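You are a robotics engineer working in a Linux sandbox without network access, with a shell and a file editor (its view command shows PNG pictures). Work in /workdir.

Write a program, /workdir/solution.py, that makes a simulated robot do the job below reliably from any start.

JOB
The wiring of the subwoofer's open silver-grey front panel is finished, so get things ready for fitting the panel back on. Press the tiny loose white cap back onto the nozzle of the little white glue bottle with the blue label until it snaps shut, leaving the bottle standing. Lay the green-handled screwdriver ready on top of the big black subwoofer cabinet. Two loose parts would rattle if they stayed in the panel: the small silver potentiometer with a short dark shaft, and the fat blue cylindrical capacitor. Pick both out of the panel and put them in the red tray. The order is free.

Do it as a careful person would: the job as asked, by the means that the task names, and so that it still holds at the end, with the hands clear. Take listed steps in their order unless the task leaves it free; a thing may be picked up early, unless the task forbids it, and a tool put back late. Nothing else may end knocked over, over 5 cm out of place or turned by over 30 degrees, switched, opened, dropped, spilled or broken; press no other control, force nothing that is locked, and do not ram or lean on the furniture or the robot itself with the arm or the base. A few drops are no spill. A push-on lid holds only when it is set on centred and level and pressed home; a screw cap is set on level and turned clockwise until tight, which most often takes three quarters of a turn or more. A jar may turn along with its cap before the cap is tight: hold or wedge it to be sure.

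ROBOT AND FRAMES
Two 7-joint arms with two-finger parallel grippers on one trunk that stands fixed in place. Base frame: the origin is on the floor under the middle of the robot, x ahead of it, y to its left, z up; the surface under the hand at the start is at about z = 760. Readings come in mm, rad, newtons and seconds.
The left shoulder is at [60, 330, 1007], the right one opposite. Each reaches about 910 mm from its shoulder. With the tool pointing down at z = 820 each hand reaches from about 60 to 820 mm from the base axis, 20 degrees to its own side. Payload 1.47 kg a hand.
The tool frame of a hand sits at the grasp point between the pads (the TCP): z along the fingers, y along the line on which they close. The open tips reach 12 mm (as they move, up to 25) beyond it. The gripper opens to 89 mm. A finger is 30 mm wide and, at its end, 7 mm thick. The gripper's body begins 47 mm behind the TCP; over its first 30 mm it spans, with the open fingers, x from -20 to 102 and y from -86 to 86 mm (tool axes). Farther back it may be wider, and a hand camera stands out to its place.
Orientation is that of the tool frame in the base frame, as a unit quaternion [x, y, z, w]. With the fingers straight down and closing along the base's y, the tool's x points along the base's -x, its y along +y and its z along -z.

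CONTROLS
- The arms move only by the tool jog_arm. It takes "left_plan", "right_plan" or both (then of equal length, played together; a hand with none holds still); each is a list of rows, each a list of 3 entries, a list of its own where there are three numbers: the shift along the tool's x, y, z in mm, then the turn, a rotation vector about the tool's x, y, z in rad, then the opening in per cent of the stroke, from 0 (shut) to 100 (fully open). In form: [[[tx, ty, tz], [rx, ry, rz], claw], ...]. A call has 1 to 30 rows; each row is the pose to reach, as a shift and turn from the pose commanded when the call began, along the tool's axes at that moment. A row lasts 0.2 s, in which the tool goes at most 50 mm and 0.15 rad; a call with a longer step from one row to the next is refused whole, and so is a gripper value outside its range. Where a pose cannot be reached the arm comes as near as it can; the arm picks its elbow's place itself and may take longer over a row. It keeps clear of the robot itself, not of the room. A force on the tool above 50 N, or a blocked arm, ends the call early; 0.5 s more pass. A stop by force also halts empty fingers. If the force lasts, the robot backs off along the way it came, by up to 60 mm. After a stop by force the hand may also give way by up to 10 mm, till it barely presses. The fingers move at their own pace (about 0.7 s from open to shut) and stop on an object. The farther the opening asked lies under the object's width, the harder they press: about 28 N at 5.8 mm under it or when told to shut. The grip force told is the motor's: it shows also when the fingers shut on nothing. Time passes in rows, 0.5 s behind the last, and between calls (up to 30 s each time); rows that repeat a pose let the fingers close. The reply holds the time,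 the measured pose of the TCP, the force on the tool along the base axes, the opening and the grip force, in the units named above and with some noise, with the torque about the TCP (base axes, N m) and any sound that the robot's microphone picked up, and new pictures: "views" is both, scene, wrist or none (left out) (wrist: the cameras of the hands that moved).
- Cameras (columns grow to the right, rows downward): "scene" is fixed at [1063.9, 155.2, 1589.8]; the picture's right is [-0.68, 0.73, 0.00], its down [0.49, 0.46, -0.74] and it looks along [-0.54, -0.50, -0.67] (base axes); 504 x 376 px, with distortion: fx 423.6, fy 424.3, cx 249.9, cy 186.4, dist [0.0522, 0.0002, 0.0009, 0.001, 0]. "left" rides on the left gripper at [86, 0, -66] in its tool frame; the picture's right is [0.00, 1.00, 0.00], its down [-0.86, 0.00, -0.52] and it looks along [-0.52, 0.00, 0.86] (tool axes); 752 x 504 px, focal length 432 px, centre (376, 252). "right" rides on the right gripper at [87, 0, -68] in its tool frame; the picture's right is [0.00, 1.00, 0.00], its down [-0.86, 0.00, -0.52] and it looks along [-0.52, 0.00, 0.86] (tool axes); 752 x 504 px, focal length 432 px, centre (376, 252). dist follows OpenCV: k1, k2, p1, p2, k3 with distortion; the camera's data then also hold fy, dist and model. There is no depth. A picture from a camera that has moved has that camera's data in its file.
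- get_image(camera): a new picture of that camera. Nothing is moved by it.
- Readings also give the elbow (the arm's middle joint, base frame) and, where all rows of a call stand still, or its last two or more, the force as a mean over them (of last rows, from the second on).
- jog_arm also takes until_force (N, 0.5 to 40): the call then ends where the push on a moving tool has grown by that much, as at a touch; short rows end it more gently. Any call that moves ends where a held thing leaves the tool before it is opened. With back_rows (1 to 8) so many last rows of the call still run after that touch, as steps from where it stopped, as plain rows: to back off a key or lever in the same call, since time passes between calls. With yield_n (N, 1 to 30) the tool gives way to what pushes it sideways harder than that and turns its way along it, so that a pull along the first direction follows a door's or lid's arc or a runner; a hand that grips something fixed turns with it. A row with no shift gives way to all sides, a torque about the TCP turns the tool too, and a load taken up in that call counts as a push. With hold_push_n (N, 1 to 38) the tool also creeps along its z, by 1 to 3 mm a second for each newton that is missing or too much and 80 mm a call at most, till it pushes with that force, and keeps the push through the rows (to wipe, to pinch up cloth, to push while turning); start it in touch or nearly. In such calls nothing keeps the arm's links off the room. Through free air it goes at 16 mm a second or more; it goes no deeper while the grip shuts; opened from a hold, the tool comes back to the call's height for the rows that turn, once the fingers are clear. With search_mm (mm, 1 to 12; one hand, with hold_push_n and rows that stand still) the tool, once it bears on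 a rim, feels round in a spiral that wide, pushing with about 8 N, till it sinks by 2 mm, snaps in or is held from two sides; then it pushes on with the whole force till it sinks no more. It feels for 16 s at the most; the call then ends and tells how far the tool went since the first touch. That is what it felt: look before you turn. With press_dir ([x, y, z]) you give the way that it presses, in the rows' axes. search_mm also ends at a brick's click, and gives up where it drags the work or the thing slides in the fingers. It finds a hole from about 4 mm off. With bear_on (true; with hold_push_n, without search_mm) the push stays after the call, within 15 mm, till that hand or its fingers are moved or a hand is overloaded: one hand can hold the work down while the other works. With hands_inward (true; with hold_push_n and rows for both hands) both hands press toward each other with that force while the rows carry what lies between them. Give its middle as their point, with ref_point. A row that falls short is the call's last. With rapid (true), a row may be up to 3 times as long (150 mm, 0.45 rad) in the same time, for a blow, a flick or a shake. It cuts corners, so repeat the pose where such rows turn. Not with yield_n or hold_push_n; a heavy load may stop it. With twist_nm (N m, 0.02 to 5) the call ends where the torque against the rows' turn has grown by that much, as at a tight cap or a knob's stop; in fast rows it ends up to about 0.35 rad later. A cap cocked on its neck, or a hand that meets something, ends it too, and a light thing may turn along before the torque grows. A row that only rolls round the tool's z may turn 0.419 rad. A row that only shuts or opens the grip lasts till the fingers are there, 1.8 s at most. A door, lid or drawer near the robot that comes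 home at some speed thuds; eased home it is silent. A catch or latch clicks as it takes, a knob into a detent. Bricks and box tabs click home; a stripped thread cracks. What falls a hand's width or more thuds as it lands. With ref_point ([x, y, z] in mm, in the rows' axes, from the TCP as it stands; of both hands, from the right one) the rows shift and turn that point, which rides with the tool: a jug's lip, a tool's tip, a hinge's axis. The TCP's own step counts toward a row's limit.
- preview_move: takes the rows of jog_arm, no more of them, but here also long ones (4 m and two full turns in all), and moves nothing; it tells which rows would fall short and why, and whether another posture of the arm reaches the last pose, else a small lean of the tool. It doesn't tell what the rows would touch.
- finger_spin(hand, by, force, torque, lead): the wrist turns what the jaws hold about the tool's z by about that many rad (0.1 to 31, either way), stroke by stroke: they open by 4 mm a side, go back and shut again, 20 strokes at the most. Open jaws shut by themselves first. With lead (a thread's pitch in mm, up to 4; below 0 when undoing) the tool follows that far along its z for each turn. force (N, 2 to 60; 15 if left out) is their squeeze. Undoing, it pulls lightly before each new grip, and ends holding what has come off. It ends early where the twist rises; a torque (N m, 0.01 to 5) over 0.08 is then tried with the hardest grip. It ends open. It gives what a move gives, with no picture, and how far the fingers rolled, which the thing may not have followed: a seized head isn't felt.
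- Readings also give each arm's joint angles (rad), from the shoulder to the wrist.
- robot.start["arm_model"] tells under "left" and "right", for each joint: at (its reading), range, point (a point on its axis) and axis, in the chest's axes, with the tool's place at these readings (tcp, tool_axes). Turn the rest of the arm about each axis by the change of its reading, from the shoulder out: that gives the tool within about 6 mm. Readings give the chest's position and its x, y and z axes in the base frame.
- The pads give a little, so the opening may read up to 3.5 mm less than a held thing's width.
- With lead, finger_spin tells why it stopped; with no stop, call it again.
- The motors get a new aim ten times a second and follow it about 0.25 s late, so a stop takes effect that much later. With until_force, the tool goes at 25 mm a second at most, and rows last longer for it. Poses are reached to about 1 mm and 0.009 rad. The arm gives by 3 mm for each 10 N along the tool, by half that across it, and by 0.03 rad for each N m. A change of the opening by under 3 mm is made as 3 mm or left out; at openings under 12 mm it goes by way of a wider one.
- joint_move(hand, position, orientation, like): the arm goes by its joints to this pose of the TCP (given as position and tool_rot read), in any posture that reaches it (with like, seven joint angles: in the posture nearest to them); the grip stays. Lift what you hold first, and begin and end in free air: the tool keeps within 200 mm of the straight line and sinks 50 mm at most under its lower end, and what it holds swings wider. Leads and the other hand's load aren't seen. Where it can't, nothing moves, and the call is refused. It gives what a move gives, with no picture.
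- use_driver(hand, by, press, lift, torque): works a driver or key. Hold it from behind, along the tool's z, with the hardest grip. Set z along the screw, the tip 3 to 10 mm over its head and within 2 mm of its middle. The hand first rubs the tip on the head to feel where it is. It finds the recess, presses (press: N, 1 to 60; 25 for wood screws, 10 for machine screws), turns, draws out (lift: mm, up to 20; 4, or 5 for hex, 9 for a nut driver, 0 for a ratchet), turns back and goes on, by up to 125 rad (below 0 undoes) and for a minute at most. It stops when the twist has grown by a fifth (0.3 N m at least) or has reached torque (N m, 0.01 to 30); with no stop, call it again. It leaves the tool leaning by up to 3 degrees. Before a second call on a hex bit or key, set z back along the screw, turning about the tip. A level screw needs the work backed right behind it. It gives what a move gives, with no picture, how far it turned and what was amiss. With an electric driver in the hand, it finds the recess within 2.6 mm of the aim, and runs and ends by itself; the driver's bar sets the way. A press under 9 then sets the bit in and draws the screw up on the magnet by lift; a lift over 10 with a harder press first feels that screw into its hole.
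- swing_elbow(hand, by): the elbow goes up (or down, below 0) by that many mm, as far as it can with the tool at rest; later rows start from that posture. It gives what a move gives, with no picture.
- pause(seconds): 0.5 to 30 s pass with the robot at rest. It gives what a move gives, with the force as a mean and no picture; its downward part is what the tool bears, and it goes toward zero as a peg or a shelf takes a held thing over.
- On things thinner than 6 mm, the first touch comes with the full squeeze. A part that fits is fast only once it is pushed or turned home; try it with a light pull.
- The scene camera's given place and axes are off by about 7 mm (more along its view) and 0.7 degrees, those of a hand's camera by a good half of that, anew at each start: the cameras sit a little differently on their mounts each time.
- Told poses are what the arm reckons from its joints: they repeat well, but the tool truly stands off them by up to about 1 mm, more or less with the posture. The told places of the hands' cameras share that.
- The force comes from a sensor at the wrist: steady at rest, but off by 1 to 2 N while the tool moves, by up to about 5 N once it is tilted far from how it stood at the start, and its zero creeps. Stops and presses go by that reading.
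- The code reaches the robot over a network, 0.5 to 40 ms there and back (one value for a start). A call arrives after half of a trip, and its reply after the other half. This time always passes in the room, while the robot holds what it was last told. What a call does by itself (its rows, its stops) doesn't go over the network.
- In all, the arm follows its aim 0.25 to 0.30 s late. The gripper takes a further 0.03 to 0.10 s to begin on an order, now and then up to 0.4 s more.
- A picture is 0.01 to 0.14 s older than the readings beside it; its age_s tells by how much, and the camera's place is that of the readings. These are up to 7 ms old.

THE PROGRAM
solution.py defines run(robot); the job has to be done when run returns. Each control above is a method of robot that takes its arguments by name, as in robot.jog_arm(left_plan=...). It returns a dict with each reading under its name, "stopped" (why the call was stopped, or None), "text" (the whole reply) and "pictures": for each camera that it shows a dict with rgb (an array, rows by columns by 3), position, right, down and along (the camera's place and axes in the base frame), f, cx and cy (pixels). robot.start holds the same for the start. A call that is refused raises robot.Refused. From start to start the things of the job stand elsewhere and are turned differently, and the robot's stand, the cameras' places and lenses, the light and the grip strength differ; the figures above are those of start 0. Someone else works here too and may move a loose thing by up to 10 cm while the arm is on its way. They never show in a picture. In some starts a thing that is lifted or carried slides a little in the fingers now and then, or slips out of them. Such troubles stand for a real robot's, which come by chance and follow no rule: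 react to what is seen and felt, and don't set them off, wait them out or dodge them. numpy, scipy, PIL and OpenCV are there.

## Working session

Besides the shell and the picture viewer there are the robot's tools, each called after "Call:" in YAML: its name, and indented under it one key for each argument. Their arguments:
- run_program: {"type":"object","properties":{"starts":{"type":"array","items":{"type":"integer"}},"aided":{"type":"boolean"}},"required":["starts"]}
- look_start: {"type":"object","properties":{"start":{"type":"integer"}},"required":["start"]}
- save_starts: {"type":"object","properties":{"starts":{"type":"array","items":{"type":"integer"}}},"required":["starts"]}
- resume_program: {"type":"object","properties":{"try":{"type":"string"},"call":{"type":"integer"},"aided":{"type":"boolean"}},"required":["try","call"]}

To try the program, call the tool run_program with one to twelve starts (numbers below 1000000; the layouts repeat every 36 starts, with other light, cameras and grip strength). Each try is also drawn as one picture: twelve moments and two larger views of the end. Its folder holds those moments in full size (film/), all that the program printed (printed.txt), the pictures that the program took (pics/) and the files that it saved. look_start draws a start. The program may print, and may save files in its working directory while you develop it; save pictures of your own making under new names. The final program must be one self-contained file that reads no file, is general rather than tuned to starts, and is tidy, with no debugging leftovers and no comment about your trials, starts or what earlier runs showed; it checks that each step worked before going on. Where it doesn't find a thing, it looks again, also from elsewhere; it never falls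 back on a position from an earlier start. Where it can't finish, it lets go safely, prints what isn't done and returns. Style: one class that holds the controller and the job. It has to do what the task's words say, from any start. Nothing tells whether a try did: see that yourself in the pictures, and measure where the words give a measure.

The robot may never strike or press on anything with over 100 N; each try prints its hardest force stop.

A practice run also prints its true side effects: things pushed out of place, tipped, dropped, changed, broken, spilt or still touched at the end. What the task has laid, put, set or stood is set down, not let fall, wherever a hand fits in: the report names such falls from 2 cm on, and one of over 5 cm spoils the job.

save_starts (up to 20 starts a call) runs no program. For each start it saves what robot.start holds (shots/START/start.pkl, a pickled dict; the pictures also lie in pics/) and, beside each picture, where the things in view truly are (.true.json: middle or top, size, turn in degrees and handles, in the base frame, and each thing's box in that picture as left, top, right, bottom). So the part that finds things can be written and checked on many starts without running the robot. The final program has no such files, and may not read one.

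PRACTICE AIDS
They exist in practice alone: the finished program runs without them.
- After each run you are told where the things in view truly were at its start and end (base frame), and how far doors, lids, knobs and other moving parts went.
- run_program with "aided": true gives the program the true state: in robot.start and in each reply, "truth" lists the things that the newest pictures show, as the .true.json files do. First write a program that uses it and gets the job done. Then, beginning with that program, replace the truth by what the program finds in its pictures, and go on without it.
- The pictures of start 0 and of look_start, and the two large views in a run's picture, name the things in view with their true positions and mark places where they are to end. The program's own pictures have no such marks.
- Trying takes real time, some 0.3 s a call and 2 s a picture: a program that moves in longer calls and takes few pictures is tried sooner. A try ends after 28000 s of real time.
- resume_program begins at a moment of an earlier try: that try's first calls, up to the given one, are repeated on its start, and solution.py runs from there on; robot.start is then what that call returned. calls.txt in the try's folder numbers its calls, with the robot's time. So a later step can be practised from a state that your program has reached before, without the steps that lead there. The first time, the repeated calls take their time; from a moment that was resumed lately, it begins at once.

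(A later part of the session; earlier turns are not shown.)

View /workdir/dev/v2.png

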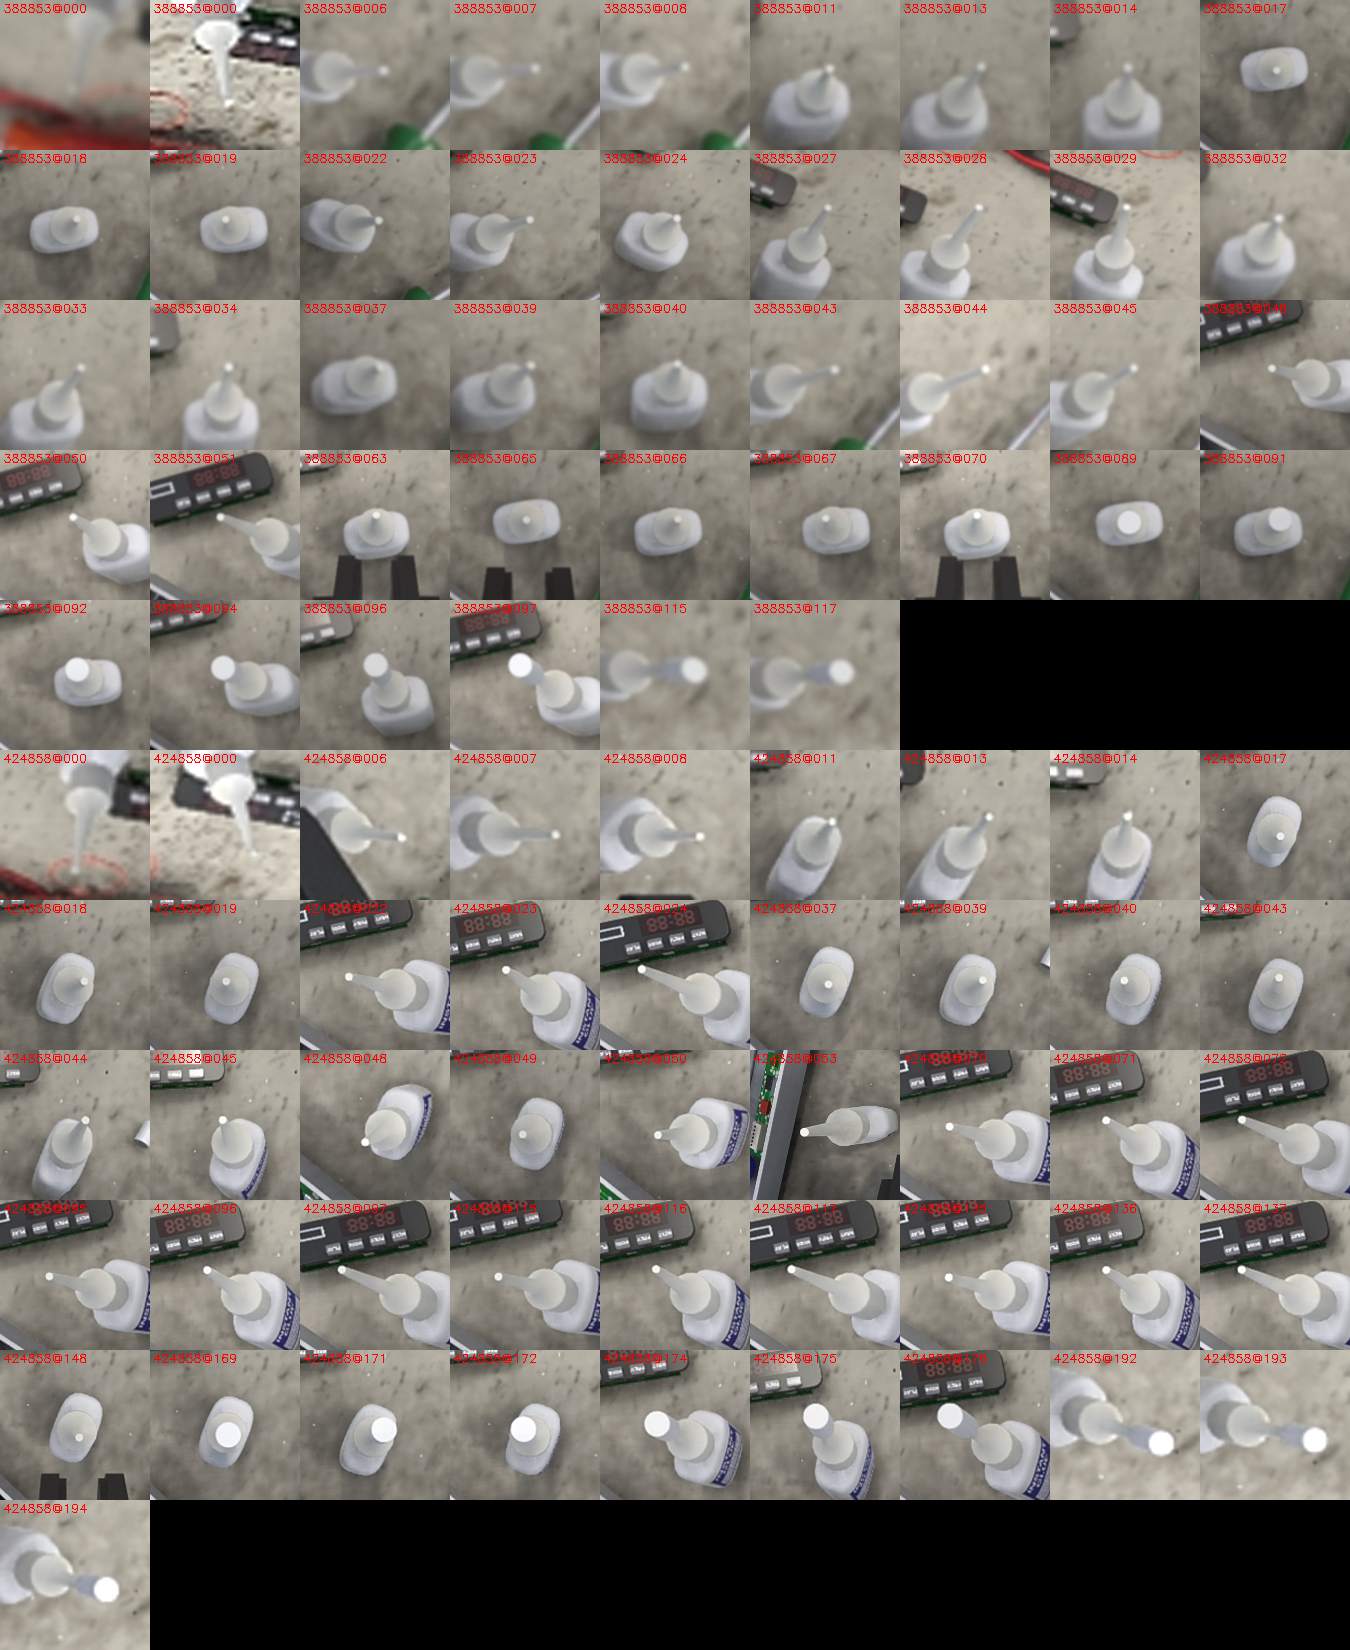

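View /workdir/runs/032_start403255/film.png

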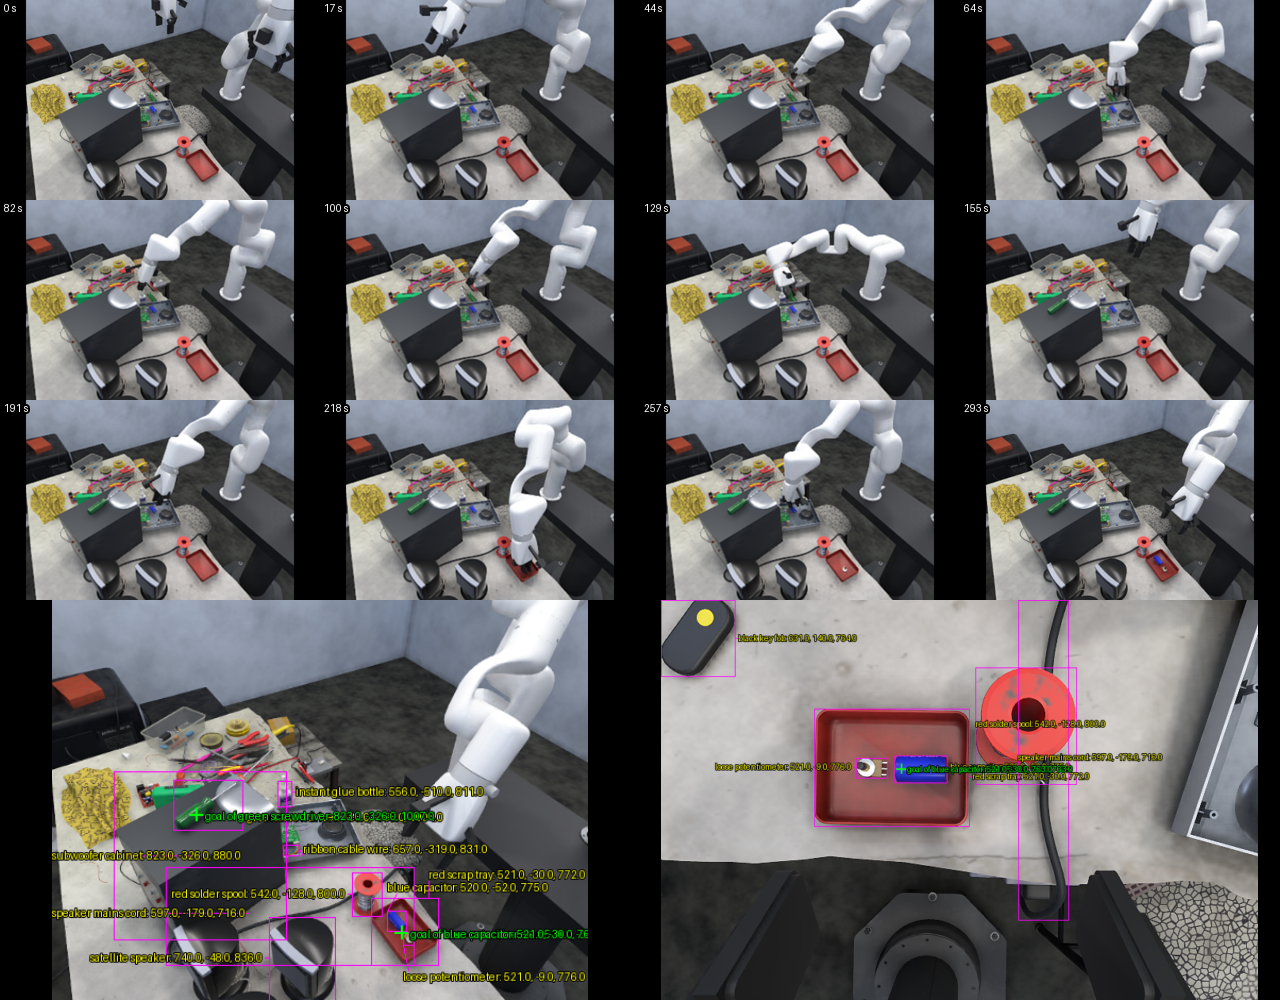

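```bash
cd /workdir; python3 -m py_compile solution.py && echo compiles; for d in runs/032_*; do cmp solution.py $d/solution.py || echo differs $d; done; grep -n "^class \|^def \|^import\|^from" solution.py; grep -n -i "truth\|open(\|imwrite\|imread\|pickle\|trial\|debug" solution.py; grep -n -i "click\|snap\|sound" solution.py; n=$(grep -n -i "click\|snap" solution.py | head -2 | tail -1 | cut -d: -f1); sed -n "$((n-12)),$((n+60))p" solution.py
```

```text
compiles
6:from contextlib import suppress
7:from functools import partial
8:from operator import itemgetter
9:from types import SimpleNamespace as Record
11:import cv2
12:import numpy as np
13:from scipy import ndimage
14:from scipy.optimize import least_squares
15:from scipy.spatial.transform import Rotation
37:class Workbench:
1112:def run(robot):
47:        self.snapped = False
976:        """Press straight down in small steps until the snap is heard, then ease off."""
979:            self.snapped |= "snap" in str(self.readings["heard"])
980:            if self.snapped or self.load() - free > limit or self.pose()[2] < spot[2] - 4:
983:        if not self.snapped and self.load() - free < 3:
988:        """Press on top of a cap that sits on the nozzle but has not snapped."""
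1001:            self.snapped = False
1011:        if not self.snapped:
1013:            if not self.snapped or self.locate("bottle").shape is not capped:
1014:                raise RuntimeError("the cap did not snap shut")
            self.check_grip()
            heights[aim] = height = self.pose()[2] - pose[2] if touched else np.inf
            if height < deep:
                return
            self.rise_to(pose[2] + 16, 5)
            on_rim = touched and height > 5.5
            odds *= (1 - 0.9 * np.exp(-gaps[aim] ** 2 / 3)) * np.where((gaps[aim] < 6) == on_rim, 1, 0.2)
            if on_rim and height > heights.min() + 7:
                odds, deep = np.exp(-gaps[heights.argmin()] ** 2), height - 6.5
        raise RuntimeError("the cap did not slide over the nozzle")

    def press_home(self, free, limit):
        """Press straight down in small steps until the snap is heard, then ease off."""
        spot = self.pose()
        for _ in range(30):
            self.snapped |= "snap" in str(self.readings["heard"])
            if self.snapped or self.load() - free > limit or self.pose()[2] < spot[2] - 4:
                break
            self.nudge(spot, -2)
        if not self.snapped and self.load() - free < 3:
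            raise RuntimeError("the push went past the nozzle")
        self.unload(free)

    def press_with_fingertips(self):
        """Press on top of a cap that sits on the nozzle but has not snapped."""
        options = [self.nozzle_poses(Record(grip=(across, 0, self.fingertip(0)), tilt=tilt))
                   for across, tilt in ((0, 0), (-14, 20), (-14, 40))]
        pose = self.cheapest(*map(np.concatenate, zip(*options)))
        self.travel(self.shifted(pose, 16 * UP), 0)
        free = self.load()
        if self.move(pose, 1, until_force=2):
            self.press_home(free, 38)
        self.move(self.shifted(pose, 45 * UP), 8)

    def cap_bottle(self):
        capped = self.shapes["bottle"]["capped"]
        if self.locate("bottle").shape is not capped:
            self.snapped = False
            self.stand_cap()
            self.pick("cap", self.nozzle_poses)
            pose = self.bring_to_nozzle()
            free = self.load()
            self.slip_over_nozzle(pose)
            self.press_home(free, 22)
            self.release()
            if self.locate("bottle").shape is not capped:
                raise RuntimeError("the cap did not stay on the nozzle")
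        if not self.snapped:
            self.press_with_fingertips()
            if not self.snapped or self.locate("bottle").shape is not capped:
                raise RuntimeError("the cap did not snap shut")

    # ---------------------------------------------------------------- the screwdriver

    def cabinet_poses(self, held):
        """Poses that lay the screwdriver on the flat part of the top, behind the dome."""
        cabinet, turns = self.places["cabinet"], np.arange(-180, 180, 10)
        poses, bias = [], []
        for behind, cost in ((42, 0), (35, 2), (26, 7), (15, 12)):
            middle = cabinet.at + behind * self.heading(cabinet.yaw) + 13 * UP
            poses += [self.pose_for(middle - 42 * self.heading(yaw), held.grip, yaw, held.tilt)
                      for yaw in cabinet.yaw + turns]
            bias.extend(3 * self.heading(turns)[:, 1] ** 2 + cost)
        return np.array(poses), self.strain(np.array(poses), 42) + bias

    def screwdriver_is_laid(self):
        place = self.locate("screwdriver")
        middle = place.at + 42 * self.heading(place.yaw)
        return middle[2] > CABINET_TOP and self.within(middle, self.places["cabinet"], CABINET_SIZE - 60)

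    def lay_screwdriver(self):
        if self.screwdriver_is_laid():
            return
```

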